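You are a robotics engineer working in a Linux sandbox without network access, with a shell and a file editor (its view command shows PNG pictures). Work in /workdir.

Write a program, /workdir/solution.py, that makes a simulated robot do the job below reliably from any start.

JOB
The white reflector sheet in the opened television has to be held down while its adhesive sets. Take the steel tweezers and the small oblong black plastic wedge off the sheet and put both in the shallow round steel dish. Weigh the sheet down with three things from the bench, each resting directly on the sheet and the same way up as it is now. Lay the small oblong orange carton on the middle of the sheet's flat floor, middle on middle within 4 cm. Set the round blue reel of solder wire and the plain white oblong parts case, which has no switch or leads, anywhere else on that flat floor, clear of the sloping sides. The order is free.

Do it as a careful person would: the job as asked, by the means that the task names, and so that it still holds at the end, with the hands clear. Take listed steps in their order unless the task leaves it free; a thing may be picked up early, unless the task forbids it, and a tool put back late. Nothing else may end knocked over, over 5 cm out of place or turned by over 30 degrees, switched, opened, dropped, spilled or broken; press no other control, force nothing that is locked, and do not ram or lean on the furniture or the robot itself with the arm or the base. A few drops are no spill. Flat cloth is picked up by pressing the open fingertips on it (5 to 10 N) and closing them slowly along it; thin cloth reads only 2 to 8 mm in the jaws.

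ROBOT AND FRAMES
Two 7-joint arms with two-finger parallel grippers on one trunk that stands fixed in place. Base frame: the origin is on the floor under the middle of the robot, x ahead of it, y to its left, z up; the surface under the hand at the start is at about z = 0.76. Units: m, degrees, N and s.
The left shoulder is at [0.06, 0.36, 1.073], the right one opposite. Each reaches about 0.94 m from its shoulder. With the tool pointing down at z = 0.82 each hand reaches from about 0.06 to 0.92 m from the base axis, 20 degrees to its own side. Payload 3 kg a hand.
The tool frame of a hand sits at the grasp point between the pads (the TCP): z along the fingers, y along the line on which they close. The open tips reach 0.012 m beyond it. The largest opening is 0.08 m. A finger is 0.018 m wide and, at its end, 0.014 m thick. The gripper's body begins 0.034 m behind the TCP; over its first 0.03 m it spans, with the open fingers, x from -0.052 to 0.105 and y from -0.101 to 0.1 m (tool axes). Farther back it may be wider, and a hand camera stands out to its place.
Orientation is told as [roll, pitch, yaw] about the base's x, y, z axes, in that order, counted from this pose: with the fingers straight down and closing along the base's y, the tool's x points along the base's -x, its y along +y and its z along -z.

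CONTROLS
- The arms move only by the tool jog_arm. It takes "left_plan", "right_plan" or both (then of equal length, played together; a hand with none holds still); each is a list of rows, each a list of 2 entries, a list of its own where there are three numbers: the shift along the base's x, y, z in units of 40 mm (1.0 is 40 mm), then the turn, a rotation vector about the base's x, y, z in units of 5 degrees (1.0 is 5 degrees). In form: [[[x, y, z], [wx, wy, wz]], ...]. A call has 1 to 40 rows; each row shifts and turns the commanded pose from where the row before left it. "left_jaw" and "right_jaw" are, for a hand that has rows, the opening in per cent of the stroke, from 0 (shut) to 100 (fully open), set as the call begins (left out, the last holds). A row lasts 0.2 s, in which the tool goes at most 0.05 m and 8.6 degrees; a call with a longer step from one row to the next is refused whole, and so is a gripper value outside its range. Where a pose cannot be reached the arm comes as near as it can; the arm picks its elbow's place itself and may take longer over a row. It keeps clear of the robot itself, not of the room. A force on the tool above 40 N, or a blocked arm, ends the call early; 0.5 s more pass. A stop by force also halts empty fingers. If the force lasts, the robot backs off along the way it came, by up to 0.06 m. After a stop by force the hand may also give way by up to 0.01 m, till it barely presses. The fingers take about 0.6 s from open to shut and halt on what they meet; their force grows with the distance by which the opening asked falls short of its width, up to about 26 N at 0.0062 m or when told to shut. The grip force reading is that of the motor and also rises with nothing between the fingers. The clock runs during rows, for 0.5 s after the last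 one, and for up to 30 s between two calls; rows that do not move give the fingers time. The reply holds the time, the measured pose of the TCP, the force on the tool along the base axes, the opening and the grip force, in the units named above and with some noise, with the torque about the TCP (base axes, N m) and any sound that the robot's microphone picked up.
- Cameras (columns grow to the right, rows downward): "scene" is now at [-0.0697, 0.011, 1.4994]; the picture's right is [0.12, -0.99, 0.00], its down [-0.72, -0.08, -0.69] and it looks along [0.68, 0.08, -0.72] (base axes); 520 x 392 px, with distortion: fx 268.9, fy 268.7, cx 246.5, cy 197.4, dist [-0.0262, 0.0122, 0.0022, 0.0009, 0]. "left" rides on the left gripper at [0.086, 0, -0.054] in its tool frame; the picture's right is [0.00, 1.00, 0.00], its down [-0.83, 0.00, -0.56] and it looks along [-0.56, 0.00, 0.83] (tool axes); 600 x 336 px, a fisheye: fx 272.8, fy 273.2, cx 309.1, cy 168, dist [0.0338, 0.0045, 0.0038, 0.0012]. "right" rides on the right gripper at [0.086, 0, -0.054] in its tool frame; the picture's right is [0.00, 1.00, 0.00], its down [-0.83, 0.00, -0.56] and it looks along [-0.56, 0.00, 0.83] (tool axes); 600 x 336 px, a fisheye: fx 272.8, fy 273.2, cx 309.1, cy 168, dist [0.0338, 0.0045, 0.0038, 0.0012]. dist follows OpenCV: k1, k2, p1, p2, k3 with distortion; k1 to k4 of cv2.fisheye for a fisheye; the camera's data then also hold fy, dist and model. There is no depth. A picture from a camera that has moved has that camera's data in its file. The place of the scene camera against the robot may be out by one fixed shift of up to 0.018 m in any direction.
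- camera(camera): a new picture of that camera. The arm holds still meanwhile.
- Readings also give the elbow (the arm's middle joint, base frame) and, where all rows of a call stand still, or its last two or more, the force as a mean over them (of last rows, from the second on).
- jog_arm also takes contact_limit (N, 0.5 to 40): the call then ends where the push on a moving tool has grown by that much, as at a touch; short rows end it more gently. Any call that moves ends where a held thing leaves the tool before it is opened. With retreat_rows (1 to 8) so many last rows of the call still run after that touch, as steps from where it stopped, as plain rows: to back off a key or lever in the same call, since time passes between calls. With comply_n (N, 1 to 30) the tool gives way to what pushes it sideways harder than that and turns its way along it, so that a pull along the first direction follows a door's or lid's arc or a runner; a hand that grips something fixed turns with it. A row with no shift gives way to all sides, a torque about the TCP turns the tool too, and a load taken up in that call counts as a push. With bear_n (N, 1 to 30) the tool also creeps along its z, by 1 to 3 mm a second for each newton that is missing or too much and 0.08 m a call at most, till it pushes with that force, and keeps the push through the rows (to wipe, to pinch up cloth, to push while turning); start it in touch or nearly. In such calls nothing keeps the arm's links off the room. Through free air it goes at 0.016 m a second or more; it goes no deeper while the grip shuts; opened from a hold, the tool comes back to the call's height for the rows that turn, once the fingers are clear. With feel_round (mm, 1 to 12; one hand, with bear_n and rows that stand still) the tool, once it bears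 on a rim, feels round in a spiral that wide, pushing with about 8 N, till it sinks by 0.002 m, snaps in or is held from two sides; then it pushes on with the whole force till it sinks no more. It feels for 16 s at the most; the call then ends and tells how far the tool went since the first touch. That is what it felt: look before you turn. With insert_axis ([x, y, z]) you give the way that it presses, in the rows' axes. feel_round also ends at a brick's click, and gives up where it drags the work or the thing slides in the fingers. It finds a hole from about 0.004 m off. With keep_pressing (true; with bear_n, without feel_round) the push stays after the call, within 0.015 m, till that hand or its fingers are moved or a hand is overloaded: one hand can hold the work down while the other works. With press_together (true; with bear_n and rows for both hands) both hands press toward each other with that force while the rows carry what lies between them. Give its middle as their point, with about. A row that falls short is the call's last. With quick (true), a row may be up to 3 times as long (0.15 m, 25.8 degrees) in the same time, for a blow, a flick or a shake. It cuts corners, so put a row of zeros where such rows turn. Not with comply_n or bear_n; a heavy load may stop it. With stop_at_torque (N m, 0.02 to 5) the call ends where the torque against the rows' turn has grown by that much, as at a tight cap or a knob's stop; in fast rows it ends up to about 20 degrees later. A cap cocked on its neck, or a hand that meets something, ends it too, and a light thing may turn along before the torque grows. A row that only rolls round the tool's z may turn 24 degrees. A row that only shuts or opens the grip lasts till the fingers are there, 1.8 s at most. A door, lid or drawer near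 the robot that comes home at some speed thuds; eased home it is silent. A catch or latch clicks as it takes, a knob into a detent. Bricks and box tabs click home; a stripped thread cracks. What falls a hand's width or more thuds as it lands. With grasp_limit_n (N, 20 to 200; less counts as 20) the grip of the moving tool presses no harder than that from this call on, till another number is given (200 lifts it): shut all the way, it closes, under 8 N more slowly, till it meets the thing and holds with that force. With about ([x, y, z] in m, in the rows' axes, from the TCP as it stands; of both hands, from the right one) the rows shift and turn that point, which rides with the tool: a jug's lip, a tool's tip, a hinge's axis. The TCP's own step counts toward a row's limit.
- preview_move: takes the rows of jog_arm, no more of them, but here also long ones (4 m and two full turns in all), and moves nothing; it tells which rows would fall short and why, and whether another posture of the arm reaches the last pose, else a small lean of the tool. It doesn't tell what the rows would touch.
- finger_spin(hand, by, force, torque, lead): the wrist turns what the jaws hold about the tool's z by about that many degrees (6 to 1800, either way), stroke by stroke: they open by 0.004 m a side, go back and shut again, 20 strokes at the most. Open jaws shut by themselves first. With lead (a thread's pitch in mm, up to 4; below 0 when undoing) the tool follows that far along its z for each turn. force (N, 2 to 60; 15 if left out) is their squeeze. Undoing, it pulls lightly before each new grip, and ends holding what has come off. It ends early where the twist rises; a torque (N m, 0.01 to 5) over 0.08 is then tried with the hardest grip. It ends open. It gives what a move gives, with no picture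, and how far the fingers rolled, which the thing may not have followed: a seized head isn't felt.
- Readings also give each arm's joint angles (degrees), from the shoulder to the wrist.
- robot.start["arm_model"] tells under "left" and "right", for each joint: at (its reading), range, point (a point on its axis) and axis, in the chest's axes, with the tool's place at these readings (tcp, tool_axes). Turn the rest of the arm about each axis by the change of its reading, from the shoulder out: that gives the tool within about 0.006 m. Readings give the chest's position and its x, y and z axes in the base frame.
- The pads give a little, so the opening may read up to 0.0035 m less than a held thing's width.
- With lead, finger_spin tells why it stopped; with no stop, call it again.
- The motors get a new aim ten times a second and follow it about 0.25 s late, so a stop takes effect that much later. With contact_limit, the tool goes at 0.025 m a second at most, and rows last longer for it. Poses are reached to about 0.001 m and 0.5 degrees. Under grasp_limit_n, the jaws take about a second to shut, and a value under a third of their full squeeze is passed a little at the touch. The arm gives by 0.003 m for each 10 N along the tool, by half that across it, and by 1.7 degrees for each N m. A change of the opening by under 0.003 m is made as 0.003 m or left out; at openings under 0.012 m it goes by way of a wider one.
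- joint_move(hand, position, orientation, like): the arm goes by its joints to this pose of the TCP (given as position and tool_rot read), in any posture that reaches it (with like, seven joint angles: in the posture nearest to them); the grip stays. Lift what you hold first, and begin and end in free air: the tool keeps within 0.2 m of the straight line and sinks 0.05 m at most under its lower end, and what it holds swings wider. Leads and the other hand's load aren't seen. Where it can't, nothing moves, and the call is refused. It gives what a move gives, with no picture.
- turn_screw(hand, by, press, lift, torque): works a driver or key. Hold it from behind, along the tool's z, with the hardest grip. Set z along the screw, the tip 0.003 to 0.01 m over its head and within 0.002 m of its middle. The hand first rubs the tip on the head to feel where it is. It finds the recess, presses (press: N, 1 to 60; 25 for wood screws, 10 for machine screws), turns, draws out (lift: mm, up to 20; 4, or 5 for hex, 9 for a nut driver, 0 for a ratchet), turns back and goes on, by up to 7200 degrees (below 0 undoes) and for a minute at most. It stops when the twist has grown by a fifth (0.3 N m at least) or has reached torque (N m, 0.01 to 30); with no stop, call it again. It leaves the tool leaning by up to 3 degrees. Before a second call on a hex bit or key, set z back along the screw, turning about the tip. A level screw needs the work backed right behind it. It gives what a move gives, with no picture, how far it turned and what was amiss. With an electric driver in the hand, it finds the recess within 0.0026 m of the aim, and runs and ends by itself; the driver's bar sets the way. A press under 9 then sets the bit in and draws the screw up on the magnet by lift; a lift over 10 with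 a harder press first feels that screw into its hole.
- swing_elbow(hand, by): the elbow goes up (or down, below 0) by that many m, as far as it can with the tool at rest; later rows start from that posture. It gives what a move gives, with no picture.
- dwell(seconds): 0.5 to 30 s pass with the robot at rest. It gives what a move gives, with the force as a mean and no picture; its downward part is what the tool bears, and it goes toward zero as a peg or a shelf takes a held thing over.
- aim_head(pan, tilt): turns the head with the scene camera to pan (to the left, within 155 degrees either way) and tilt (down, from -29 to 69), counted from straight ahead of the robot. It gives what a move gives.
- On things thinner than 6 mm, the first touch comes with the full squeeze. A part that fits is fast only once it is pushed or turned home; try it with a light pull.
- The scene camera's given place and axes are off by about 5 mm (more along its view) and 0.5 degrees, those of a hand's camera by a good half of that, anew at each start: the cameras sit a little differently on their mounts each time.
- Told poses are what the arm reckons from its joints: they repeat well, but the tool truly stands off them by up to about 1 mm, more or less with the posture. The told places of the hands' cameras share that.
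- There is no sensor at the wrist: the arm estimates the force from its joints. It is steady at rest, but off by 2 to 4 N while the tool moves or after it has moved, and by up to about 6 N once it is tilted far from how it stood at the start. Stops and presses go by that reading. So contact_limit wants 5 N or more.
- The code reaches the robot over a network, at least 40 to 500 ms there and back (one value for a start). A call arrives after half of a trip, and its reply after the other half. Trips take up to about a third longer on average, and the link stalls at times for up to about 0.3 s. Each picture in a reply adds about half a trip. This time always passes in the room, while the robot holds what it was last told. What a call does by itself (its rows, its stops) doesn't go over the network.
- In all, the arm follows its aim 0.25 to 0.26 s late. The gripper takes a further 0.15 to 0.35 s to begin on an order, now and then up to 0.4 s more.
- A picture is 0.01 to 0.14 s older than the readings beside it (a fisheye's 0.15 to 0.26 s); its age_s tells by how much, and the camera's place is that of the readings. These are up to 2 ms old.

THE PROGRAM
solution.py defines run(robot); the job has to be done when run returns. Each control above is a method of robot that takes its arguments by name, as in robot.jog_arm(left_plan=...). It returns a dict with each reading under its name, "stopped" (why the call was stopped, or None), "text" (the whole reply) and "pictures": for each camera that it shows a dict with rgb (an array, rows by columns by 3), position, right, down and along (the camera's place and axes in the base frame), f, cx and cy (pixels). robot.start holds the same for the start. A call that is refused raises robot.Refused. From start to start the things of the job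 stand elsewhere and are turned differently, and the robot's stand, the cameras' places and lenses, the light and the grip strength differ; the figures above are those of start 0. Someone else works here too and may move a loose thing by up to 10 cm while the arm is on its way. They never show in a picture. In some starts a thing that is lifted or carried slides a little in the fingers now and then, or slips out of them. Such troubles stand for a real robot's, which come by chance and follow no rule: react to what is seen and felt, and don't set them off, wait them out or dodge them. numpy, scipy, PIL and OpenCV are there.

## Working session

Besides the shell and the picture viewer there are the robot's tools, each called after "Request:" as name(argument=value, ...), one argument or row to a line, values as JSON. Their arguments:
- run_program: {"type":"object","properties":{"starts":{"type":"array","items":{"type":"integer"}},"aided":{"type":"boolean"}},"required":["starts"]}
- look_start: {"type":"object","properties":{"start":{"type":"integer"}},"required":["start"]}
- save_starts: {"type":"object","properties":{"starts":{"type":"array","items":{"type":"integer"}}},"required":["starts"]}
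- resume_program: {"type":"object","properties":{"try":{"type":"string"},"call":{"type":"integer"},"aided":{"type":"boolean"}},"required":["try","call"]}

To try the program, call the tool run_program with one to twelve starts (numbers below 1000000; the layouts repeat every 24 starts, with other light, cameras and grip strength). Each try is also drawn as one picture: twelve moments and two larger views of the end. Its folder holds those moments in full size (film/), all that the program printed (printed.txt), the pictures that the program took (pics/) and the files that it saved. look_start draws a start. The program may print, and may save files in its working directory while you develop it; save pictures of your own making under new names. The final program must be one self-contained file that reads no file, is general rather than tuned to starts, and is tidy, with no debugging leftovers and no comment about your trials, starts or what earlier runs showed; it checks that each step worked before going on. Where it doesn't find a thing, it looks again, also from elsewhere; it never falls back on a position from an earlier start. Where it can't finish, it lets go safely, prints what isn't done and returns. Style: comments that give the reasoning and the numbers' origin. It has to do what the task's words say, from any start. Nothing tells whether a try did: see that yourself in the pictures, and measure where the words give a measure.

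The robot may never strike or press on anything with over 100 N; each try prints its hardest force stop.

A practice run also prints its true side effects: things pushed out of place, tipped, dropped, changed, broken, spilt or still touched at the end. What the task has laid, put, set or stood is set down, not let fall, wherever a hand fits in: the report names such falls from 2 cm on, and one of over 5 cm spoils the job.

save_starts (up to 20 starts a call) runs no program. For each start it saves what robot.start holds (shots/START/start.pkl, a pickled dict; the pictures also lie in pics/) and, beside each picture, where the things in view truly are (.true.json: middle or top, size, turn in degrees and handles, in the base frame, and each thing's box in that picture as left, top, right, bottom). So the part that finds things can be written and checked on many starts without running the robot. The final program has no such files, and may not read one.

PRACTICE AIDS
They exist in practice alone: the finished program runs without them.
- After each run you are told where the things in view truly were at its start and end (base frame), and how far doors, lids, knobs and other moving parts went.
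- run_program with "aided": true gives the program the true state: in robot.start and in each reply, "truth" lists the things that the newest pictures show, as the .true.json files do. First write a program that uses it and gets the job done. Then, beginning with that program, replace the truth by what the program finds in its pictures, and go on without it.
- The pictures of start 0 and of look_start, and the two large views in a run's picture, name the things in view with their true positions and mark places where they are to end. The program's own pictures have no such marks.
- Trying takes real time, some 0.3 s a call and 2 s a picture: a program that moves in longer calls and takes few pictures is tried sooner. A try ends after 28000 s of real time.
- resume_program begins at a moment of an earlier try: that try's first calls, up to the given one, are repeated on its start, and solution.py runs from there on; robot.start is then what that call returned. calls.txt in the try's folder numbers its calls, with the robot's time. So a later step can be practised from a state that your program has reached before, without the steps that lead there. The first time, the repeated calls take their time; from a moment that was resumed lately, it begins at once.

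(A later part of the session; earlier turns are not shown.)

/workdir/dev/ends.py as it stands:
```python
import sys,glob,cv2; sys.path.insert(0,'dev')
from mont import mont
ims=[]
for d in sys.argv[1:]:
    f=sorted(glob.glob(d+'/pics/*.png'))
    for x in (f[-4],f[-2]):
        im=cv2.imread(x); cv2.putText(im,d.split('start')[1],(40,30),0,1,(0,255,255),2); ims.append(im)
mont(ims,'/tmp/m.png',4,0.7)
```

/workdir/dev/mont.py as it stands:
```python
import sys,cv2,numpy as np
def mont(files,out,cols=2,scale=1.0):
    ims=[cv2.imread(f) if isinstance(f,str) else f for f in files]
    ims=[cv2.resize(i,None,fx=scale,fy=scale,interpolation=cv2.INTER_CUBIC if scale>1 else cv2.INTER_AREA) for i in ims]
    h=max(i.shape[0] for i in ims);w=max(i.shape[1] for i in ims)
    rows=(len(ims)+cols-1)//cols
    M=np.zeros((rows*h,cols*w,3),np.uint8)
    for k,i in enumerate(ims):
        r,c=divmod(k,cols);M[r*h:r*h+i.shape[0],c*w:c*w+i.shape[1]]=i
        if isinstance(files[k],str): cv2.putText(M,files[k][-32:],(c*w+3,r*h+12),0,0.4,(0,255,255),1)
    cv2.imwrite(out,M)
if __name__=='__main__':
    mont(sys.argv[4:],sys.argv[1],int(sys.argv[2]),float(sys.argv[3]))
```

Request:
run_program(
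  starts=[108,109,110,111,112,113,114,115,116,117,118,119],
)

```text
start 108: the program ran to its end; ended at 261 s after 164 calls; force stops 0; side effects: none; picture: runs/031_start108/film.png
truly, at the start (base frame, m): steel tweezers middle [0.389, 0.192, 0.773], turned -4.0 degrees; steel screw dish middle [0.429, -0.219, 0.774], turned -44.0 degrees; black plastic wedge middle [0.398, 0.08, 0.777], turned -91.0 degrees; orange carton middle [0.665, -0.025, 0.775], turned -108.0 degrees; backlight pan of the television top [0.395, 0.3, 0.773], turned -90.0 degrees; white parts case middle [0.27, -0.22, 0.777], turned -124.0 degrees; reel of solder wire middle [0.329, -0.337, 0.773], turned -93.0 degrees; black lead of the LED tester middle [0.591, 0.279, 0.764]; heart pattern blanket middle [0.585, 0.193, 0.761], its own corners [[0.21, 0.683, 0.761], [0.21, -0.265, 0.761], [0.96, -0.265, 0.761], [0.96, 0.532, 0.761]], 100% lying open; red lead of the LED tester middle [0.581, 0.294, 0.764]; black stand foot of the television middle [0.664, 0.429, 0.768], turned -164.0 degrees; white reflector sheet middle [0.401, 0.299, 0.782], its own corners [[0.201, 0.648, 0.809], [0.201, -0.048, 0.809], [0.602, -0.048, 0.808], [0.602, 0.648, 0.808]], 100% lying open; opened television middle [0.4, 0.298, 0.788], turned -90.0 degrees; sprung leg of the steel tweezers middle [0.388, 0.192, 0.776], turned to 3.4 degrees (shut 0.0, open 4.0); red probe of the LED tester middle [0.55, -0.173, 0.766], turned -98.0 degrees; black probe of the LED tester middle [0.58, -0.173, 0.766], turned -98.0 degrees
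truly, at the end (base frame, m): steel tweezers middle [0.42, -0.244, 0.781], turned -90.0 degrees; steel screw dish middle [0.429, -0.22, 0.774], turned -44.0 degrees; black plastic wedge middle [0.441, -0.224, 0.77], turned -100.0 degrees; orange carton middle [0.394, 0.295, 0.785], turned -90.0 degrees; backlight pan of the television top [0.395, 0.3, 0.773], turned -90.0 degrees; white parts case middle [0.395, 0.479, 0.786], turned -90.0 degrees; reel of solder wire middle [0.393, 0.089, 0.785], turned -49.0 degrees; red lead of the multimeter middle [0.389, 0.689, 0.758]; black lead of the multimeter middle [0.349, 0.688, 0.746]; white diffuser plate middle [0.585, -0.595, 0.761], turned 0.0 degrees; LED strip tester middle [0.682, 0.633, 0.78], turned -92.0 degrees; range dial of the multimeter middle [0.691, 0.83, 0.809], turned to -0.0 degrees (shut -180.0, open 180.0); black stand foot of the television middle [0.664, 0.429, 0.768], turned -164.0 degrees; white reflector sheet middle [0.402, 0.299, 0.782], its own corners [[0.201, 0.647, 0.809], [0.202, -0.049, 0.808], [0.603, -0.048, 0.81], [0.602, 0.648, 0.808]], 100% lying open; opened television middle [0.4, 0.298, 0.788], turned -90.0 degrees
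truly, parts that move: sprung leg of the steel tweezers turns from 0 (shut) to 4 (open) degrees: 3.4 at the start, 3.4 to 3.6 on the way, 3.4 at the end; red rocker switch of the LED tester turns from -12 (shut) to 12 (open) degrees: -12 at the start, -12 to -12 on the way, -12 at the end; range dial of the multimeter turns from -180 (shut) to 180 (open) degrees: -0 at the start, -0 to -0 on the way, -0 at the end; top drawer of the chest slides from 0 (shut) to 380 (open) mm: 0 at the start, 0 to 0 on the way, 0 at the end
Done: tweezers and wedge are in the dish; carton, reel and case rest on the sheet.

start 109: the program ran to its end; ended at 286 s after 180 calls; force stops 0; side effects: none; picture: runs/031_start109/film.png
truly, at the start (base frame, m): steel tweezers middle [0.439, 0.142, 0.773], turned -4.0 degrees; steel screw dish middle [0.506, -0.239, 0.774], turned -21.0 degrees; black plastic wedge middle [0.448, 0.03, 0.777], turned -90.0 degrees; orange carton middle [0.831, -0.071, 0.775], turned -12.0 degrees; backlight pan of the television top [0.445, 0.25, 0.773], turned -90.0 degrees; white parts case middle [0.357, -0.264, 0.777], turned -156.0 degrees; reel of solder wire middle [0.449, -0.38, 0.773], turned 24.0 degrees; sprung leg of the steel tweezers middle [0.438, 0.142, 0.776], turned to 3.4 degrees (shut 0.0, open 4.0); white reflector sheet middle [0.451, 0.249, 0.782], its own corners [[0.251, 0.598, 0.809], [0.251, -0.098, 0.809], [0.652, -0.098, 0.808], [0.652, 0.598, 0.808]], 100% lying open; opened television middle [0.45, 0.248, 0.788], turned -90.0 degrees; heart pattern blanket middle [0.635, 0.143, 0.761], its own corners [[0.26, 0.633, 0.761], [0.26, -0.315, 0.761], [1.01, -0.315, 0.761], [1.01, 0.482, 0.761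]], 100% lying open; black lead of the LED tester middle [0.641, 0.229, 0.764]; red lead of the LED tester middle [0.631, 0.244, 0.764]; red probe of the LED tester middle [0.6, -0.222, 0.766], turned -98.0 degrees; black probe of the LED tester middle [0.63, -0.222, 0.766], turned -98.0 degrees; white diffuser plate middle [0.635, -0.645, 0.761], turned 0.0 degrees
truly, at the end (base frame, m): steel tweezers middle [0.51, -0.262, 0.781], turned -100.0 degrees; steel screw dish middle [0.506, -0.237, 0.774], turned -20.0 degrees; black plastic wedge middle [0.495, -0.237, 0.77], turned -100.0 degrees; orange carton middle [0.444, 0.25, 0.785], turned -90.0 degrees; backlight pan of the television top [0.445, 0.25, 0.773], turned -90.0 degrees; white parts case middle [0.445, 0.433, 0.786], turned -90.0 degrees; reel of solder wire middle [0.444, 0.039, 0.785], turned 67.0 degrees; red lead of the multimeter middle [0.439, 0.64, 0.758]; black lead of the multimeter middle [0.399, 0.638, 0.746]; white diffuser plate middle [0.635, -0.645, 0.761], turned 0.0 degrees; LED strip tester middle [0.732, 0.583, 0.78], turned -92.0 degrees; range dial of the multimeter middle [0.741, 0.78, 0.809], turned to -0.0 degrees (shut -180.0, open 180.0)
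truly, parts that move: sprung leg of the steel tweezers turns from 0 (shut) to 4 (open) degrees: 3.4 at the start, 3.4 to 3.4 on the way, 3.4 at the end; range dial of the multimeter turns from -180 (shut) to 180 (open) degrees: -0 at the start, -0 to -0 on the way, -0 at the end; red rocker switch of the LED tester turns from -12 (shut) to 12 (open) degrees: -12 at the start, -12 to -12 on the way, -12 at the end; top drawer of the chest slides from 0 (shut) to 380 (open) mm: 0 at the start, 0 to 0 on the way, 0 at the end; second drawer of the chest slides from 0 (shut) to 380 (open) mm: 0 at the start, 0 to 0 on the way, 0 at the end
Done: tweezers and wedge are in the dish; carton, reel and case rest on the sheet.

start 110: the program ran to its end; ended at 259 s after 164 calls; force stops 0; side effects: none; picture: runs/031_start110/film.png
truly, at the start (base frame, m): steel tweezers middle [0.389, 0.192, 0.773], turned -4.0 degrees; steel screw dish middle [0.419, -0.147, 0.774], turned 114.0 degrees; black plastic wedge middle [0.398, 0.08, 0.777], turned -91.0 degrees; orange carton middle [0.724, 0.169, 0.775], turned -35.0 degrees; backlight pan of the television top [0.395, 0.3, 0.773], turned -90.0 degrees; white parts case middle [0.243, -0.23, 0.777], turned 107.0 degrees; reel of solder wire middle [0.439, -0.33, 0.773], turned -71.0 degrees; black lead of the LED tester middle [0.591, 0.279, 0.764]; red lead of the LED tester middle [0.581, 0.294, 0.764]; heart pattern blanket middle [0.585, 0.193, 0.761], its own corners [[0.21, 0.683, 0.761], [0.21, -0.265, 0.761], [0.96, -0.265, 0.761], [0.96, 0.532, 0.761]], 100% lying open; red probe of the LED tester middle [0.55, -0.172, 0.766], turned -98.0 degrees; black probe of the LED tester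 middle [0.58, -0.172, 0.766], turned -98.0 degrees; white reflector sheet middle [0.401, 0.299, 0.782], its own corners [[0.201, 0.648, 0.809], [0.201, -0.048, 0.809], [0.602, -0.048, 0.808], [0.602, 0.648, 0.808]], 100% lying open; opened television middle [0.4, 0.298, 0.788], turned -90.0 degrees; sprung leg of the steel tweezers middle [0.388, 0.192, 0.776], turned to 3.4 degrees (shut 0.0, open 4.0); black stand foot of the television middle [0.664, 0.429, 0.768], turned -164.0 degrees
truly, at the end (base frame, m): steel tweezers middle [0.429, -0.17, 0.781], turned -90.0 degrees; steel screw dish middle [0.42, -0.146, 0.774], turned 113.0 degrees; black plastic wedge middle [0.407, -0.146, 0.77], turned -90.0 degrees; orange carton middle [0.394, 0.299, 0.785], turned -90.0 degrees; backlight pan of the television top [0.395, 0.3, 0.773], turned -90.0 degrees; white parts case middle [0.394, 0.478, 0.786], turned 91.0 degrees; reel of solder wire middle [0.392, 0.087, 0.785], turned -42.0 degrees; red lead of the multimeter middle [0.389, 0.689, 0.758]; black lead of the multimeter middle [0.349, 0.688, 0.746]; white diffuser plate middle [0.585, -0.595, 0.761], turned 0.0 degrees; LED strip tester middle [0.682, 0.633, 0.78], turned -92.0 degrees; range dial of the multimeter middle [0.691, 0.83, 0.809], turned to -0.0 degrees (shut -180.0, open 180.0); black stand foot of the television middle [0.664, 0.429, 0.768], turned -164.0 degrees; white reflector sheet middle [0.402, 0.298, 0.783], its own corners [[0.201, 0.647, 0.809], [0.203, -0.049, 0.808], [0.603, -0.048, 0.811], [0.602, 0.648, 0.808]], 100% lying open; opened television middle [0.4, 0.298, 0.788], turned -90.0 degrees
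truly, parts that move: sprung leg of the steel tweezers turns from 0 (shut) to 4 (open) degrees: 3.4 at the start, 3.2 to 3.6 on the way, 3.4 at the end; red rocker switch of the LED tester turns from -12 (shut) to 12 (open) degrees: -12 at the start, -12 to -12 on the way, -12 at the end; range dial of the multimeter turns from -180 (shut) to 180 (open) degrees: -0 at the start, -0 to -0 on the way, -0 at the end; top drawer of the chest slides from 0 (shut) to 380 (open) mm: 0 at the start, 0 to 0 on the way, 0 at the end
Done: tweezers and wedge are in the dish; carton, reel and case rest on the sheet.

start 111: the program ran to its end; ended at 275 s after 180 calls; force stops 0; side effects: none; picture: runs/031_start111/film.png
truly, at the start (base frame, m): steel tweezers middle [0.439, 0.242, 0.773], turned -4.0 degrees; steel screw dish middle [0.496, -0.192, 0.774], turned -169.0 degrees; black plastic wedge middle [0.448, 0.13, 0.777], turned -91.0 degrees; orange carton middle [0.848, 0.071, 0.775], turned -31.0 degrees; backlight pan of the television top [0.445, 0.35, 0.773], turned -90.0 degrees; white parts case middle [0.279, -0.159, 0.777], turned 79.0 degrees; reel of solder wire middle [0.447, -0.304, 0.773], turned -23.0 degrees; red probe of the LED tester middle [0.6, -0.123, 0.766], turned -98.0 degrees; black probe of the LED tester middle [0.63, -0.123, 0.766], turned -98.0 degrees; black lead of the LED tester middle [0.641, 0.329, 0.764]; red lead of the LED tester middle [0.631, 0.344, 0.764]; heart pattern blanket middle [0.635, 0.243, 0.761], its own corners [[0.26, 0.733, 0.761], [0.26, -0.215, 0.761], [1.01, -0.215, 0.761], [1.01, 0.582, 0.761]], 100% lying open; white reflector sheet middle [0.451, 0.349, 0.782], its own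 corners [[0.251, 0.698, 0.809], [0.251, 0.002, 0.809], [0.652, 0.002, 0.808], [0.652, 0.698, 0.808]], 100% lying open; opened television middle [0.45, 0.348, 0.788], turned -90.0 degrees; sprung leg of the steel tweezers middle [0.438, 0.242, 0.776], turned to 3.4 degrees (shut 0.0, open 4.0); black stand foot of the television middle [0.714, 0.479, 0.768], turned -164.0 degrees
truly, at the end (base frame, m): steel tweezers middle [0.491, -0.218, 0.781], turned -92.0 degrees; steel screw dish middle [0.498, -0.194, 0.774], turned -170.0 degrees; black plastic wedge middle [0.509, -0.196, 0.77], turned -90.0 degrees; orange carton middle [0.443, 0.35, 0.785], turned -90.0 degrees; backlight pan of the television top [0.445, 0.35, 0.773], turned -90.0 degrees; white parts case middle [0.445, 0.535, 0.786], turned 90.0 degrees; reel of solder wire middle [0.444, 0.14, 0.785], turned -24.0 degrees; red lead of the multimeter middle [0.439, 0.739, 0.758]; black lead of the multimeter middle [0.399, 0.738, 0.746]; white diffuser plate middle [0.635, -0.545, 0.761], turned 0.0 degrees; white reflector sheet middle [0.452, 0.35, 0.782], its own corners [[0.251, 0.699, 0.809], [0.251, 0.003, 0.808], [0.652, 0.004, 0.809], [0.652, 0.699, 0.809]], 100% lying open; opened television middle [0.45, 0.349, 0.788], turned -90.0 degrees; LED strip tester middle [0.732, 0.683, 0.78], turned -92.0 degrees; black stand foot of the television middle [0.714, 0.479, 0.768], turned -164.0 degrees
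truly, parts that move: sprung leg of the steel tweezers turns from 0 (shut) to 4 (open) degrees: 3.4 at the start, 2.8 to 3.6 on the way, 3.4 at the end; red rocker switch of the LED tester turns from -12 (shut) to 12 (open) degrees: -12 at the start, -12 to -12 on the way, -12 at the end; top drawer of the chest slides from 0 (shut) to 380 (open) mm: 0 at the start, 0 to 0 on the way, 0 at the end; second drawer of the chest slides from 0 (shut) to 380 (open) mm: 0 at the start, 0 to 0 on the way, 0 at the end
Done: tweezers and wedge are in the dish; carton, reel and case rest on the sheet.

start 112: the program ran to its end; ended at 285 s after 174 calls; force stops 0; side effects: none; picture: runs/031_start112/film.png
truly, at the start (base frame, m): steel tweezers middle [0.39, 0.142, 0.773], turned -4.0 degrees; steel screw dish middle [0.672, -0.244, 0.774], turned -88.0 degrees; black plastic wedge middle [0.398, 0.03, 0.777], turned -87.0 degrees; orange carton middle [0.823, 0.184, 0.775], turned -135.0 degrees; backlight pan of the television top [0.395, 0.25, 0.773], turned -90.0 degrees; white parts case middle [0.448, -0.271, 0.777], turned -145.0 degrees; reel of solder wire middle [0.326, -0.381, 0.773], turned 83.0 degrees; black lead of the LED tester middle [0.591, 0.229, 0.764]; heart pattern blanket middle [0.585, 0.143, 0.761], its own corners [[0.21, 0.633, 0.761], [0.21, -0.315, 0.761], [0.96, -0.315, 0.761], [0.96, 0.482, 0.761]], 100% lying open; red lead of the LED tester middle [0.581, 0.244, 0.764]; black probe of the LED tester middle [0.58, -0.223, 0.766], turned -98.0 degrees; red probe of the LED tester middle [0.55, -0.223, 0.766], turned -98.0 degrees; black stand foot of the television middle [0.664, 0.379, 0.768], turned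 -164.0 degrees; white reflector sheet middle [0.402, 0.249, 0.782], its own corners [[0.202, 0.598, 0.808], [0.202, -0.098, 0.808], [0.603, -0.098, 0.809], [0.603, 0.598, 0.809]], 100% lying open; opened television middle [0.4, 0.248, 0.788], turned -90.0 degrees; sprung leg of the steel tweezers middle [0.389, 0.142, 0.776], turned to 3.4 degrees (shut 0.0, open 4.0)
truly, at the end (base frame, m): steel tweezers middle [0.679, -0.261, 0.781], turned -75.0 degrees; steel screw dish middle [0.672, -0.24, 0.774], turned -88.0 degrees; black plastic wedge middle [0.661, -0.241, 0.771], turned -85.0 degrees; orange carton middle [0.4, 0.252, 0.785], turned -91.0 degrees; backlight pan of the television top [0.395, 0.25, 0.773], turned -90.0 degrees; white parts case middle [0.402, 0.431, 0.786], turned -90.0 degrees; reel of solder wire middle [0.398, 0.041, 0.785], turned 129.0 degrees; red lead of the multimeter middle [0.389, 0.639, 0.758]; black lead of the multimeter middle [0.349, 0.638, 0.746]; white diffuser plate middle [0.585, -0.645, 0.761], turned 0.0 degrees; LED strip tester middle [0.682, 0.583, 0.78], turned -92.0 degrees; range dial of the multimeter middle [0.691, 0.78, 0.809], turned to -0.0 degrees (shut -180.0, open 180.0)
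truly, parts that move: sprung leg of the steel tweezers turns from 0 (shut) to 4 (open) degrees: 3.4 at the start, 3.4 to 3.4 on the way, 3.4 at the end; range dial of the multimeter turns from -180 (shut) to 180 (open) degrees: -0 at the start, -0 to -0 on the way, -0 at the end; red rocker switch of the LED tester turns from -12 (shut) to 12 (open) degrees: -12 at the start, -12 to -12 on the way, -12 at the end; top drawer of the chest slides from 0 (shut) to 380 (open) mm: 0 at the start, 0 to 0 on the way, 0 at the end
Done: tweezers and wedge are in the dish; carton, reel and case rest on the sheet.

start 113: the program ran to its end; ended at 319 s after 164 calls; force stops 0; side effects: none; picture: runs/031_start113/film.png
truly, at the start (base frame, m): steel tweezers middle [0.439, 0.142, 0.773], turned -4.0 degrees; steel screw dish middle [0.471, -0.23, 0.774], turned -153.0 degrees; black plastic wedge middle [0.448, 0.03, 0.777], turned -91.0 degrees; orange carton middle [0.782, 0.052, 0.775], turned -18.0 degrees; backlight pan of the television top [0.445, 0.25, 0.773], turned -90.0 degrees; white parts case middle [0.321, -0.184, 0.777], turned -27.0 degrees; reel of solder wire middle [0.52, -0.388, 0.773], turned 82.0 degrees; sprung leg of the steel tweezers middle [0.438, 0.142, 0.776], turned to 3.4 degrees (shut 0.0, open 4.0); heart pattern blanket middle [0.635, 0.143, 0.761], its own corners [[0.26, 0.633, 0.761], [0.26, -0.315, 0.761], [1.01, -0.315, 0.761], [1.01, 0.482, 0.761]], 100% lying open; white reflector sheet middle [0.451, 0.249, 0.782], its own corners [[0.251, 0.598, 0.809], [0.251, -0.098, 0.809], [0.652, -0.098, 0.808], [0.652, 0.598, 0.808]], 100% lying open; opened television middle [0.45, 0.248, 0.788], turned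 -90.0 degrees; black lead of the LED tester middle [0.641, 0.229, 0.764]; red lead of the LED tester middle [0.631, 0.244, 0.764]; red probe of the LED tester middle [0.6, -0.223, 0.766], turned -98.0 degrees; black probe of the LED tester middle [0.63, -0.223, 0.766], turned -98.0 degrees; black stand foot of the television middle [0.714, 0.379, 0.768], turned -164.0 degrees
truly, at the end (base frame, m): steel tweezers middle [0.464, -0.253, 0.781], turned -90.0 degrees; steel screw dish middle [0.472, -0.23, 0.774], turned -153.0 degrees; black plastic wedge middle [0.483, -0.231, 0.77], turned -91.0 degrees; orange carton middle [0.442, 0.245, 0.785], turned -90.0 degrees; backlight pan of the television top [0.445, 0.25, 0.773], turned -90.0 degrees; white parts case middle [0.442, 0.426, 0.786], turned -90.0 degrees; reel of solder wire middle [0.44, 0.038, 0.785], turned 127.0 degrees; red lead of the multimeter middle [0.439, 0.639, 0.758]; black lead of the multimeter middle [0.399, 0.638, 0.746]; white diffuser plate middle [0.635, -0.645, 0.761], turned 0.0 degrees; LED strip tester middle [0.732, 0.583, 0.78], turned -92.0 degrees; range dial of the multimeter middle [0.741, 0.78, 0.809], turned to -0.0 degrees (shut -180.0, open 180.0)
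truly, parts that move: sprung leg of the steel tweezers turns from 0 (shut) to 4 (open) degrees: 3.4 at the start, 3.4 to 3.6 on the way, 3.4 at the end; range dial of the multimeter turns from -180 (shut) to 180 (open) degrees: -0 at the start, -0 to -0 on the way, -0 at the end; red rocker switch of the LED tester turns from -12 (shut) to 12 (open) degrees: -12 at the start, -12 to -12 on the way, -12 at the end; top drawer of the chest slides from 0 (shut) to 380 (open) mm: 0 at the start, 0 to 0 on the way, 0 at the end; second drawer of the chest slides from 0 (shut) to 380 (open) mm: 0 at the start, 0 to 0 on the way, 0 at the end
Done: tweezers and wedge are in the dish; carton, reel and case rest on the sheet.

start 114: the program ran to its end; ended at 340 s after 176 calls; force stops 0; side effects: none; picture: runs/031_start114/film.png
truly, at the start (base frame, m): steel tweezers middle [0.389, 0.142, 0.773], turned -4.0 degrees; steel screw dish middle [0.442, -0.205, 0.774], turned 114.0 degrees; black plastic wedge middle [0.398, 0.03, 0.777], turned -90.0 degrees; orange carton middle [0.701, -0.045, 0.775], turned -98.0 degrees; backlight pan of the television top [0.395, 0.25, 0.773], turned -90.0 degrees; white parts case middle [0.27, -0.212, 0.777], turned -54.0 degrees; reel of solder wire middle [0.486, -0.355, 0.773], turned 14.0 degrees; black lead of the LED tester middle [0.591, 0.229, 0.764]; heart pattern blanket middle [0.585, 0.143, 0.761], its own corners [[0.21, 0.633, 0.761], [0.21, -0.315, 0.761], [0.96, -0.315, 0.761], [0.96, 0.482, 0.761]], 100% lying open; red lead of the LED tester middle [0.581, 0.244, 0.764]; white reflector sheet middle [0.401, 0.249, 0.782], its own corners [[0.201, 0.598, 0.809], [0.201, -0.098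, 0.809], [0.602, -0.098, 0.808], [0.602, 0.598, 0.808]], 100% lying open; opened television middle [0.4, 0.248, 0.788], turned -90.0 degrees; sprung leg of the steel tweezers middle [0.388, 0.142, 0.776], turned to 3.4 degrees (shut 0.0, open 4.0); red probe of the LED tester middle [0.55, -0.223, 0.766], turned -98.0 degrees; black probe of the LED tester middle [0.58, -0.223, 0.766], turned -98.0 degrees; black stand foot of the television middle [0.664, 0.379, 0.768], turned -164.0 degrees
truly, at the end (base frame, m): steel tweezers middle [0.451, -0.186, 0.781], turned 75.0 degrees; steel screw dish middle [0.443, -0.207, 0.774], turned 114.0 degrees; black plastic wedge middle [0.432, -0.205, 0.77], turned -101.0 degrees; orange carton middle [0.391, 0.245, 0.785], turned -91.0 degrees; backlight pan of the television top [0.395, 0.25, 0.773], turned -90.0 degrees; white parts case middle [0.396, 0.43, 0.786], turned -90.0 degrees; reel of solder wire middle [0.389, 0.038, 0.785], turned 60.0 degrees; red probe of the multimeter middle [0.373, 0.654, 0.764], turned 0.0 degrees; red lead of the multimeter middle [0.389, 0.639, 0.758]; black lead of the multimeter middle [0.349, 0.638, 0.746]; white diffuser plate middle [0.585, -0.645, 0.761], turned 0.0 degrees; LED strip tester middle [0.682, 0.583, 0.78], turned -92.0 degrees; range dial of the multimeter middle [0.691, 0.78, 0.809], turned to -0.0 degrees (shut -180.0, open 180.0)
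truly, parts that move: sprung leg of the steel tweezers turns from 0 (shut) to 4 (open) degrees: 3.4 at the start, 3.4 to 3.6 on the way, 3.4 at the end; range dial of the multimeter turns from -180 (shut) to 180 (open) degrees: -0 at the start, -0 to -0 on the way, -0 at the end; red rocker switch of the LED tester turns from -12 (shut) to 12 (open) degrees: -12 at the start, -12 to -12 on the way, -12 at the end; top drawer of the chest slides from 0 (shut) to 380 (open) mm: 0 at the start, 0 to 0 on the way, 0 at the end
Done: tweezers and wedge are in the dish; carton, reel and case rest on the sheet.

start 115: the program ran to its end; ended at 299 s after 180 calls; force stops 0; side effects: none; picture: runs/031_start115/film.png
truly, at the start (base frame, m): steel tweezers middle [0.389, 0.192, 0.773], turned -4.0 degrees; steel screw dish middle [0.446, -0.209, 0.774], turned -69.0 degrees; black plastic wedge middle [0.398, 0.08, 0.777], turned -87.0 degrees; orange carton middle [0.779, 0.0, 0.775], turned 102.0 degrees; backlight pan of the television top [0.395, 0.3, 0.773], turned -90.0 degrees; white parts case middle [0.259, -0.144, 0.777], turned 143.0 degrees; reel of solder wire middle [0.434, -0.346, 0.773], turned 99.0 degrees; red probe of the LED tester middle [0.55, -0.173, 0.766], turned -98.0 degrees; black probe of the LED tester middle [0.58, -0.173, 0.766], turned -98.0 degrees; heart pattern blanket middle [0.585, 0.193, 0.761], its own corners [[0.21, 0.683, 0.761], [0.21, -0.265, 0.761], [0.96, -0.265, 0.761], [0.96, 0.532, 0.761]], 100% lying open; sprung leg of the steel tweezers middle [0.389, 0.192, 0.776], turned to 3.4 degrees (shut 0.0, open 4.0); white reflector sheet middle [0.402, 0.299, 0.782], its own corners [[0.202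, 0.648, 0.808], [0.201, -0.048, 0.808], [0.602, -0.048, 0.809], [0.603, 0.647, 0.809]], 100% lying open; black lead of the LED tester middle [0.591, 0.279, 0.764]; opened television middle [0.4, 0.298, 0.788], turned -90.0 degrees; red lead of the LED tester middle [0.581, 0.294, 0.764]; white diffuser plate middle [0.585, -0.595, 0.761], turned 0.0 degrees
truly, at the end (base frame, m): steel tweezers middle [0.438, -0.234, 0.781], turned -90.0 degrees; steel screw dish middle [0.447, -0.21, 0.774], turned -69.0 degrees; black plastic wedge middle [0.458, -0.214, 0.771], turned -90.0 degrees; orange carton middle [0.395, 0.299, 0.785], turned 90.0 degrees; backlight pan of the television top [0.395, 0.3, 0.773], turned -90.0 degrees; white parts case middle [0.394, 0.48, 0.786], turned 90.0 degrees; reel of solder wire middle [0.394, 0.089, 0.785], turned 159.0 degrees; red lead of the multimeter middle [0.389, 0.689, 0.758]; black lead of the multimeter middle [0.349, 0.688, 0.746]; white diffuser plate middle [0.585, -0.595, 0.761], turned 0.0 degrees; LED strip tester middle [0.682, 0.633, 0.78], turned -92.0 degrees; range dial of the multimeter middle [0.691, 0.83, 0.809], turned to -0.0 degrees (shut -180.0, open 180.0); black stand foot of the television middle [0.664, 0.429, 0.768], turned -164.0 degrees; white reflector sheet middle [0.402, 0.3, 0.782], its own corners [[0.202, 0.649, 0.808], [0.202, -0.047, 0.808], [0.603, -0.047, 0.809], [0.603, 0.649, 0.809]], 100% lying open; opened television middle [0.4, 0.299, 0.788], turned -90.0 degrees
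truly, parts that move: sprung leg of the steel tweezers turns from 0 (shut) to 4 (open) degrees: 3.4 at the start, 3 to 3.6 on the way, 3.4 at the end; red rocker switch of the LED tester turns from -12 (shut) to 12 (open) degrees: -12 at the start, -12 to -12 on the way, -12 at the end; range dial of the multimeter turns from -180 (shut) to 180 (open) degrees: -0 at the start, -0 to -0 on the way, -0 at the end; top drawer of the chest slides from 0 (shut) to 380 (open) mm: 0 at the start, 0 to 0 on the way, 0 at the end
Done: tweezers and wedge are in the dish; carton, reel and case rest on the sheet.

start 116: the program ran to its end; ended at 333 s after 200 calls; force stops 0; side effects: none; picture: runs/031_start116/film.png
truly, at the start (base frame, m): steel tweezers middle [0.439, 0.192, 0.773], turned -4.0 degrees; steel screw dish middle [0.508, -0.193, 0.774], turned -83.0 degrees; black plastic wedge middle [0.447, 0.08, 0.777], turned -87.0 degrees; orange carton middle [0.91, 0.253, 0.775], turned 99.0 degrees; backlight pan of the television top [0.445, 0.3, 0.773], turned -90.0 degrees; white parts case middle [0.369, -0.179, 0.777], turned 58.0 degrees; reel of solder wire middle [0.497, -0.299, 0.773], turned 87.0 degrees; white reflector sheet middle [0.451, 0.299, 0.782], its own corners [[0.251, 0.648, 0.808], [0.251, -0.048, 0.809], [0.652, -0.048, 0.808], [0.652, 0.648, 0.809]], 100% lying open; opened television middle [0.45, 0.299, 0.788], turned -90.0 degrees; sprung leg of the steel tweezers middle [0.438, 0.192, 0.776], turned to 3.4 degrees (shut 0.0, open 4.0); heart pattern blanket middle [0.635, 0.193, 0.761], its own corners [[0.26, 0.683, 0.761], [0.26, -0.265, 0.761], [1.01, -0.265, 0.761], [1.01, 0.532, 0.761]], 100%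 lying open; red lead of the LED tester middle [0.631, 0.294, 0.764]; black lead of the LED tester middle [0.641, 0.279, 0.764]; red probe of the LED tester middle [0.6, -0.172, 0.766], turned -98.0 degrees; black probe of the LED tester middle [0.63, -0.172, 0.766], turned -98.0 degrees; black stand foot of the television middle [0.714, 0.429, 0.768], turned -164.0 degrees
truly, at the end (base frame, m): steel tweezers middle [0.507, -0.214, 0.781], turned -97.0 degrees; steel screw dish middle [0.508, -0.192, 0.774], turned -84.0 degrees; black plastic wedge middle [0.52, -0.193, 0.771], turned -91.0 degrees; orange carton middle [0.443, 0.302, 0.785], turned 91.0 degrees; backlight pan of the television top [0.445, 0.3, 0.773], turned -90.0 degrees; white parts case middle [0.445, 0.481, 0.786], turned 90.0 degrees; reel of solder wire middle [0.443, 0.089, 0.785], turned 117.0 degrees; red lead of the multimeter middle [0.439, 0.689, 0.758]; black lead of the multimeter middle [0.399, 0.688, 0.746]; white diffuser plate middle [0.635, -0.595, 0.761], turned 0.0 degrees; LED strip tester middle [0.732, 0.633, 0.78], turned -92.0 degrees; white reflector sheet middle [0.452, 0.298, 0.782], its own corners [[0.252, 0.647, 0.808], [0.251, -0.048, 0.809], [0.652, -0.049, 0.808], [0.653, 0.647, 0.809]], 100% lying open; opened television middle [0.45, 0.298, 0.788], turned -90.0 degrees
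truly, parts that move: sprung leg of the steel tweezers turns from 0 (shut) to 4 (open) degrees: 3.4 at the start, 3.3 to 3.4 on the way, 3.4 at the end; red rocker switch of the LED tester turns from -12 (shut) to 12 (open) degrees: -12 at the start, -12 to -12 on the way, -12 at the end; range dial of the multimeter turns from -180 (shut) to 180 (open) degrees: -0 at the start, -0 to -0 on the way, -0 at the end; top drawer of the chest slides from 0 (shut) to 380 (open) mm: 0 at the start, 0 to 0 on the way, 0 at the end; second drawer of the chest slides from 0 (shut) to 380 (open) mm: 0 at the start, 0 to 0 on the way, 0 at the end
Done: tweezers and wedge are in the dish; carton, reel and case rest on the sheet.

start 117: the program ran to its end; ended at 295 s after 196 calls; force stops 0; side effects: none; picture: runs/031_start117/film.png
truly, at the start (base frame, m): steel tweezers middle [0.439, 0.192, 0.773], turned -4.0 degrees; steel screw dish middle [0.422, -0.199, 0.774], turned -100.0 degrees; black plastic wedge middle [0.448, 0.08, 0.777], turned -86.0 degrees; orange carton middle [0.89, 0.307, 0.775], turned 66.0 degrees; backlight pan of the television top [0.445, 0.3, 0.773], turned -90.0 degrees; white parts case middle [0.315, -0.174, 0.777], turned -92.0 degrees; reel of solder wire middle [0.532, -0.307, 0.773], turned 13.0 degrees; red lead of the LED tester middle [0.631, 0.294, 0.764]; black lead of the LED tester middle [0.641, 0.279, 0.764]; heart pattern blanket middle [0.635, 0.193, 0.761], its own corners [[0.26, 0.683, 0.761], [0.261, -0.265, 0.761], [1.01, -0.265, 0.761], [1.01, 0.532, 0.761]], 100% lying open; white reflector sheet middle [0.451, 0.299, 0.782], its own corners [[0.251, 0.648, 0.809], [0.251, -0.048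, 0.809], [0.652, -0.048, 0.808], [0.652, 0.648, 0.808]], 100% lying open; opened television middle [0.45, 0.298, 0.788], turned -90.0 degrees; sprung leg of the steel tweezers middle [0.438, 0.192, 0.776], turned to 3.4 degrees (shut 0.0, open 4.0); black stand foot of the television middle [0.714, 0.429, 0.768], turned -164.0 degrees; red probe of the LED tester middle [0.6, -0.173, 0.766], turned -98.0 degrees; black probe of the LED tester middle [0.63, -0.173, 0.766], turned -98.0 degrees
truly, at the end (base frame, m): steel tweezers middle [0.415, -0.222, 0.781], turned -90.0 degrees; steel screw dish middle [0.422, -0.199, 0.774], turned -100.0 degrees; black plastic wedge middle [0.432, -0.198, 0.77], turned -91.0 degrees; orange carton middle [0.441, 0.306, 0.785], turned 90.0 degrees; backlight pan of the television top [0.445, 0.3, 0.773], turned -90.0 degrees; white parts case middle [0.442, 0.486, 0.786], turned -90.0 degrees; reel of solder wire middle [0.442, 0.093, 0.785], turned 62.0 degrees; red lead of the multimeter middle [0.439, 0.689, 0.758]; black lead of the multimeter middle [0.399, 0.688, 0.746]; white diffuser plate middle [0.635, -0.595, 0.761], turned 0.0 degrees; LED strip tester middle [0.732, 0.633, 0.78], turned -92.0 degrees; white reflector sheet middle [0.451, 0.299, 0.782], its own corners [[0.251, 0.647, 0.809], [0.251, -0.048, 0.809], [0.652, -0.048, 0.808], [0.652, 0.647, 0.808]], 100% lying open; opened television middle [0.45, 0.298, 0.788], turned -90.0 degrees
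truly, parts that move: sprung leg of the steel tweezers turns from 0 (shut) to 4 (open) degrees: 3.4 at the start, 3.4 to 3.6 on the way, 3.4 at the end; red rocker switch of the LED tester turns from -12 (shut) to 12 (open) degrees: -12 at the start, -12 to -12 on the way, -12 at the end; top drawer of the chest slides from 0 (shut) to 380 (open) mm: 0 at the start, 0 to 0 on the way, 0 at the end; second drawer of the chest slides from 0 (shut) to 380 (open) mm: 0 at the start, 0 to 0 on the way, 0 at the end
Note: the reel of solder wire slipped out of the fingers.
Done: tweezers and wedge are in the dish; carton, reel and case rest on the sheet.
Not checked: whether the reel of solder wire turned upside down in its fall.

start 118: the program ran to its end; ended at 347 s after 180 calls; force stops 0; side effects: none; picture: runs/031_start118/film.png
truly, at the start (base frame, m): steel tweezers middle [0.389, 0.192, 0.773], turned -4.0 degrees; steel screw dish middle [0.398, -0.183, 0.774], turned -11.0 degrees; black plastic wedge middle [0.398, 0.08, 0.777], turned -91.0 degrees; orange carton middle [0.787, 0.036, 0.775], turned 74.0 degrees; backlight pan of the television top [0.395, 0.3, 0.773], turned -90.0 degrees; white parts case middle [0.253, -0.191, 0.777], turned -120.0 degrees; reel of solder wire middle [0.381, -0.336, 0.773], turned 51.0 degrees; heart pattern blanket middle [0.585, 0.193, 0.761], its own corners [[0.21, 0.683, 0.761], [0.21, -0.265, 0.761], [0.96, -0.265, 0.761], [0.96, 0.532, 0.761]], 100% lying open; black lead of the LED tester middle [0.591, 0.279, 0.764]; red lead of the LED tester middle [0.581, 0.294, 0.764]; sprung leg of the steel tweezers middle [0.388, 0.192, 0.776], turned to 3.4 degrees (shut 0.0, open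 4.0); red probe of the LED tester middle [0.55, -0.173, 0.766], turned -98.0 degrees; black probe of the LED tester middle [0.58, -0.173, 0.766], turned -98.0 degrees; white reflector sheet middle [0.401, 0.299, 0.782], its own corners [[0.201, 0.648, 0.809], [0.201, -0.048, 0.809], [0.602, -0.048, 0.808], [0.602, 0.648, 0.808]], 100% lying open; opened television middle [0.4, 0.298, 0.788], turned -90.0 degrees; black stand foot of the television middle [0.664, 0.429, 0.768], turned -164.0 degrees
truly, at the end (base frame, m): steel tweezers middle [0.389, -0.207, 0.781], turned -91.0 degrees; steel screw dish middle [0.398, -0.183, 0.774], turned -11.0 degrees; black plastic wedge middle [0.41, -0.187, 0.77], turned -99.0 degrees; orange carton middle [0.394, 0.299, 0.785], turned 90.0 degrees; backlight pan of the television top [0.395, 0.3, 0.773], turned -90.0 degrees; white parts case middle [0.394, 0.479, 0.786], turned -90.0 degrees; reel of solder wire middle [0.392, 0.084, 0.785], turned 80.0 degrees; red lead of the multimeter middle [0.389, 0.689, 0.758]; black lead of the multimeter middle [0.349, 0.688, 0.746]; white diffuser plate middle [0.585, -0.595, 0.761], turned 0.0 degrees; LED strip tester middle [0.682, 0.633, 0.78], turned -92.0 degrees; range dial of the multimeter middle [0.691, 0.83, 0.809], turned to -0.0 degrees (shut -180.0, open 180.0); black stand foot of the television middle [0.664, 0.429, 0.768], turned -164.0 degrees; white reflector sheet middle [0.401, 0.299, 0.782], its own corners [[0.201, 0.648, 0.809], [0.201, -0.048, 0.809], [0.602, -0.047, 0.809], [0.602, 0.648, 0.808]], 100% lying open; opened television middle [0.4, 0.298, 0.788], turned -90.0 degrees
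truly, parts that move: sprung leg of the steel tweezers turns from 0 (shut) to 4 (open) degrees: 3.4 at the start, 3.4 to 3.4 on the way, 3.4 at the end; red rocker switch of the LED tester turns from -12 (shut) to 12 (open) degrees: -12 at the start, -12 to -12 on the way, -12 at the end; range dial of the multimeter turns from -180 (shut) to 180 (open) degrees: -0 at the start, -0 to -0 on the way, -0 at the end; top drawer of the chest slides from 0 (shut) to 380 (open) mm: 0 at the start, 0 to 0 on the way, 0 at the end
Done: tweezers and wedge are in the dish; carton, reel and case rest on the sheet.

start 119: the program ran to its end; ended at 320 s after 180 calls; force stops 0; side effects: none; picture: runs/031_start119/film.png
truly, at the start (base frame, m): steel tweezers middle [0.439, 0.242, 0.773], turned -4.0 degrees; steel screw dish middle [0.509, -0.154, 0.774], turned 79.0 degrees; black plastic wedge middle [0.448, 0.13, 0.777], turned -91.0 degrees; orange carton middle [0.912, 0.396, 0.775], turned 81.0 degrees; backlight pan of the television top [0.445, 0.35, 0.773], turned -90.0 degrees; white parts case middle [0.363, -0.198, 0.777], turned 154.0 degrees; reel of solder wire middle [0.568, -0.284, 0.773], turned -27.0 degrees; sprung leg of the steel tweezers middle [0.438, 0.242, 0.776], turned to 3.4 degrees (shut 0.0, open 4.0); white reflector sheet middle [0.451, 0.349, 0.782], its own corners [[0.251, 0.698, 0.809], [0.251, 0.002, 0.809], [0.652, 0.002, 0.808], [0.652, 0.698, 0.808]], 100% lying open; opened television middle [0.45, 0.348, 0.788], turned -90.0 degrees; heart pattern blanket middle [0.635, 0.243, 0.761], its own corners [[0.26, 0.733, 0.761], [0.26, -0.215, 0.761], [1.01, -0.215, 0.761], [1.01, 0.582, 0.761]],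 100% lying open; black lead of the LED tester middle [0.641, 0.329, 0.764]; red lead of the LED tester middle [0.631, 0.344, 0.764]; black probe of the LED tester middle [0.63, -0.122, 0.766], turned -98.0 degrees; red probe of the LED tester middle [0.6, -0.122, 0.766], turned -98.0 degrees; black stand foot of the television middle [0.714, 0.479, 0.768], turned -164.0 degrees
truly, at the end (base frame, m): steel tweezers middle [0.5, -0.18, 0.782], turned -90.0 degrees; steel screw dish middle [0.509, -0.154, 0.774], turned 80.0 degrees; black plastic wedge middle [0.519, -0.155, 0.77], turned -90.0 degrees; orange carton middle [0.444, 0.353, 0.785], turned 90.0 degrees; backlight pan of the television top [0.445, 0.35, 0.773], turned -90.0 degrees; white parts case middle [0.443, 0.532, 0.786], turned 90.0 degrees; reel of solder wire middle [0.446, 0.14, 0.785], turned 3.0 degrees; red lead of the multimeter middle [0.439, 0.739, 0.758]; black lead of the multimeter middle [0.399, 0.738, 0.746]; white diffuser plate middle [0.635, -0.545, 0.761], turned 0.0 degrees; white reflector sheet middle [0.451, 0.349, 0.782], its own corners [[0.251, 0.698, 0.809], [0.251, 0.002, 0.809], [0.652, 0.002, 0.808], [0.652, 0.698, 0.808]], 100% lying open; opened television middle [0.45, 0.348, 0.788], turned -90.0 degrees; LED strip tester middle [0.732, 0.683, 0.78], turned -92.0 degrees; black stand foot of the television middle [0.714, 0.479, 0.768], turned -164.0 degrees
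truly, parts that move: sprung leg of the steel tweezers turns from 0 (shut) to 4 (open) degrees: 3.4 at the start, 3.4 to 3.4 on the way, 3.4 at the end; red rocker switch of the LED tester turns from -12 (shut) to 12 (open) degrees: -12 at the start, -12 to -12 on the way, -12 at the end; top drawer of the chest slides from 0 (shut) to 380 (open) mm: 0 at the start, 0 to 0 on the way, 0 at the end; second drawer of the chest slides from 0 (shut) to 380 (open) mm: 0 at the start, 0 to 0 on the way, 0 at the end
Done: tweezers and wedge are in the dish; carton, reel and case rest on the sheet.
```

```bash
cd /workdir && python3 dev/ends.py runs/031* && md5sum solution.py solution_v3.py && cat runs/031*/printed.txt | sort | uniq -c
```

```text
e3803ac6198b26a2a902971ec0fc8fb8  solution.py
e3803ac6198b26a2a902971ec0fc8fb8  solution_v3.py
     12 Done: tweezers and wedge are in the dish; carton, reel and case rest on the sheet.
      1 Not checked: whether the reel of solder wire turned upside down in its fall.
      1 Note: the reel of solder wire slipped out of the fingers.
```

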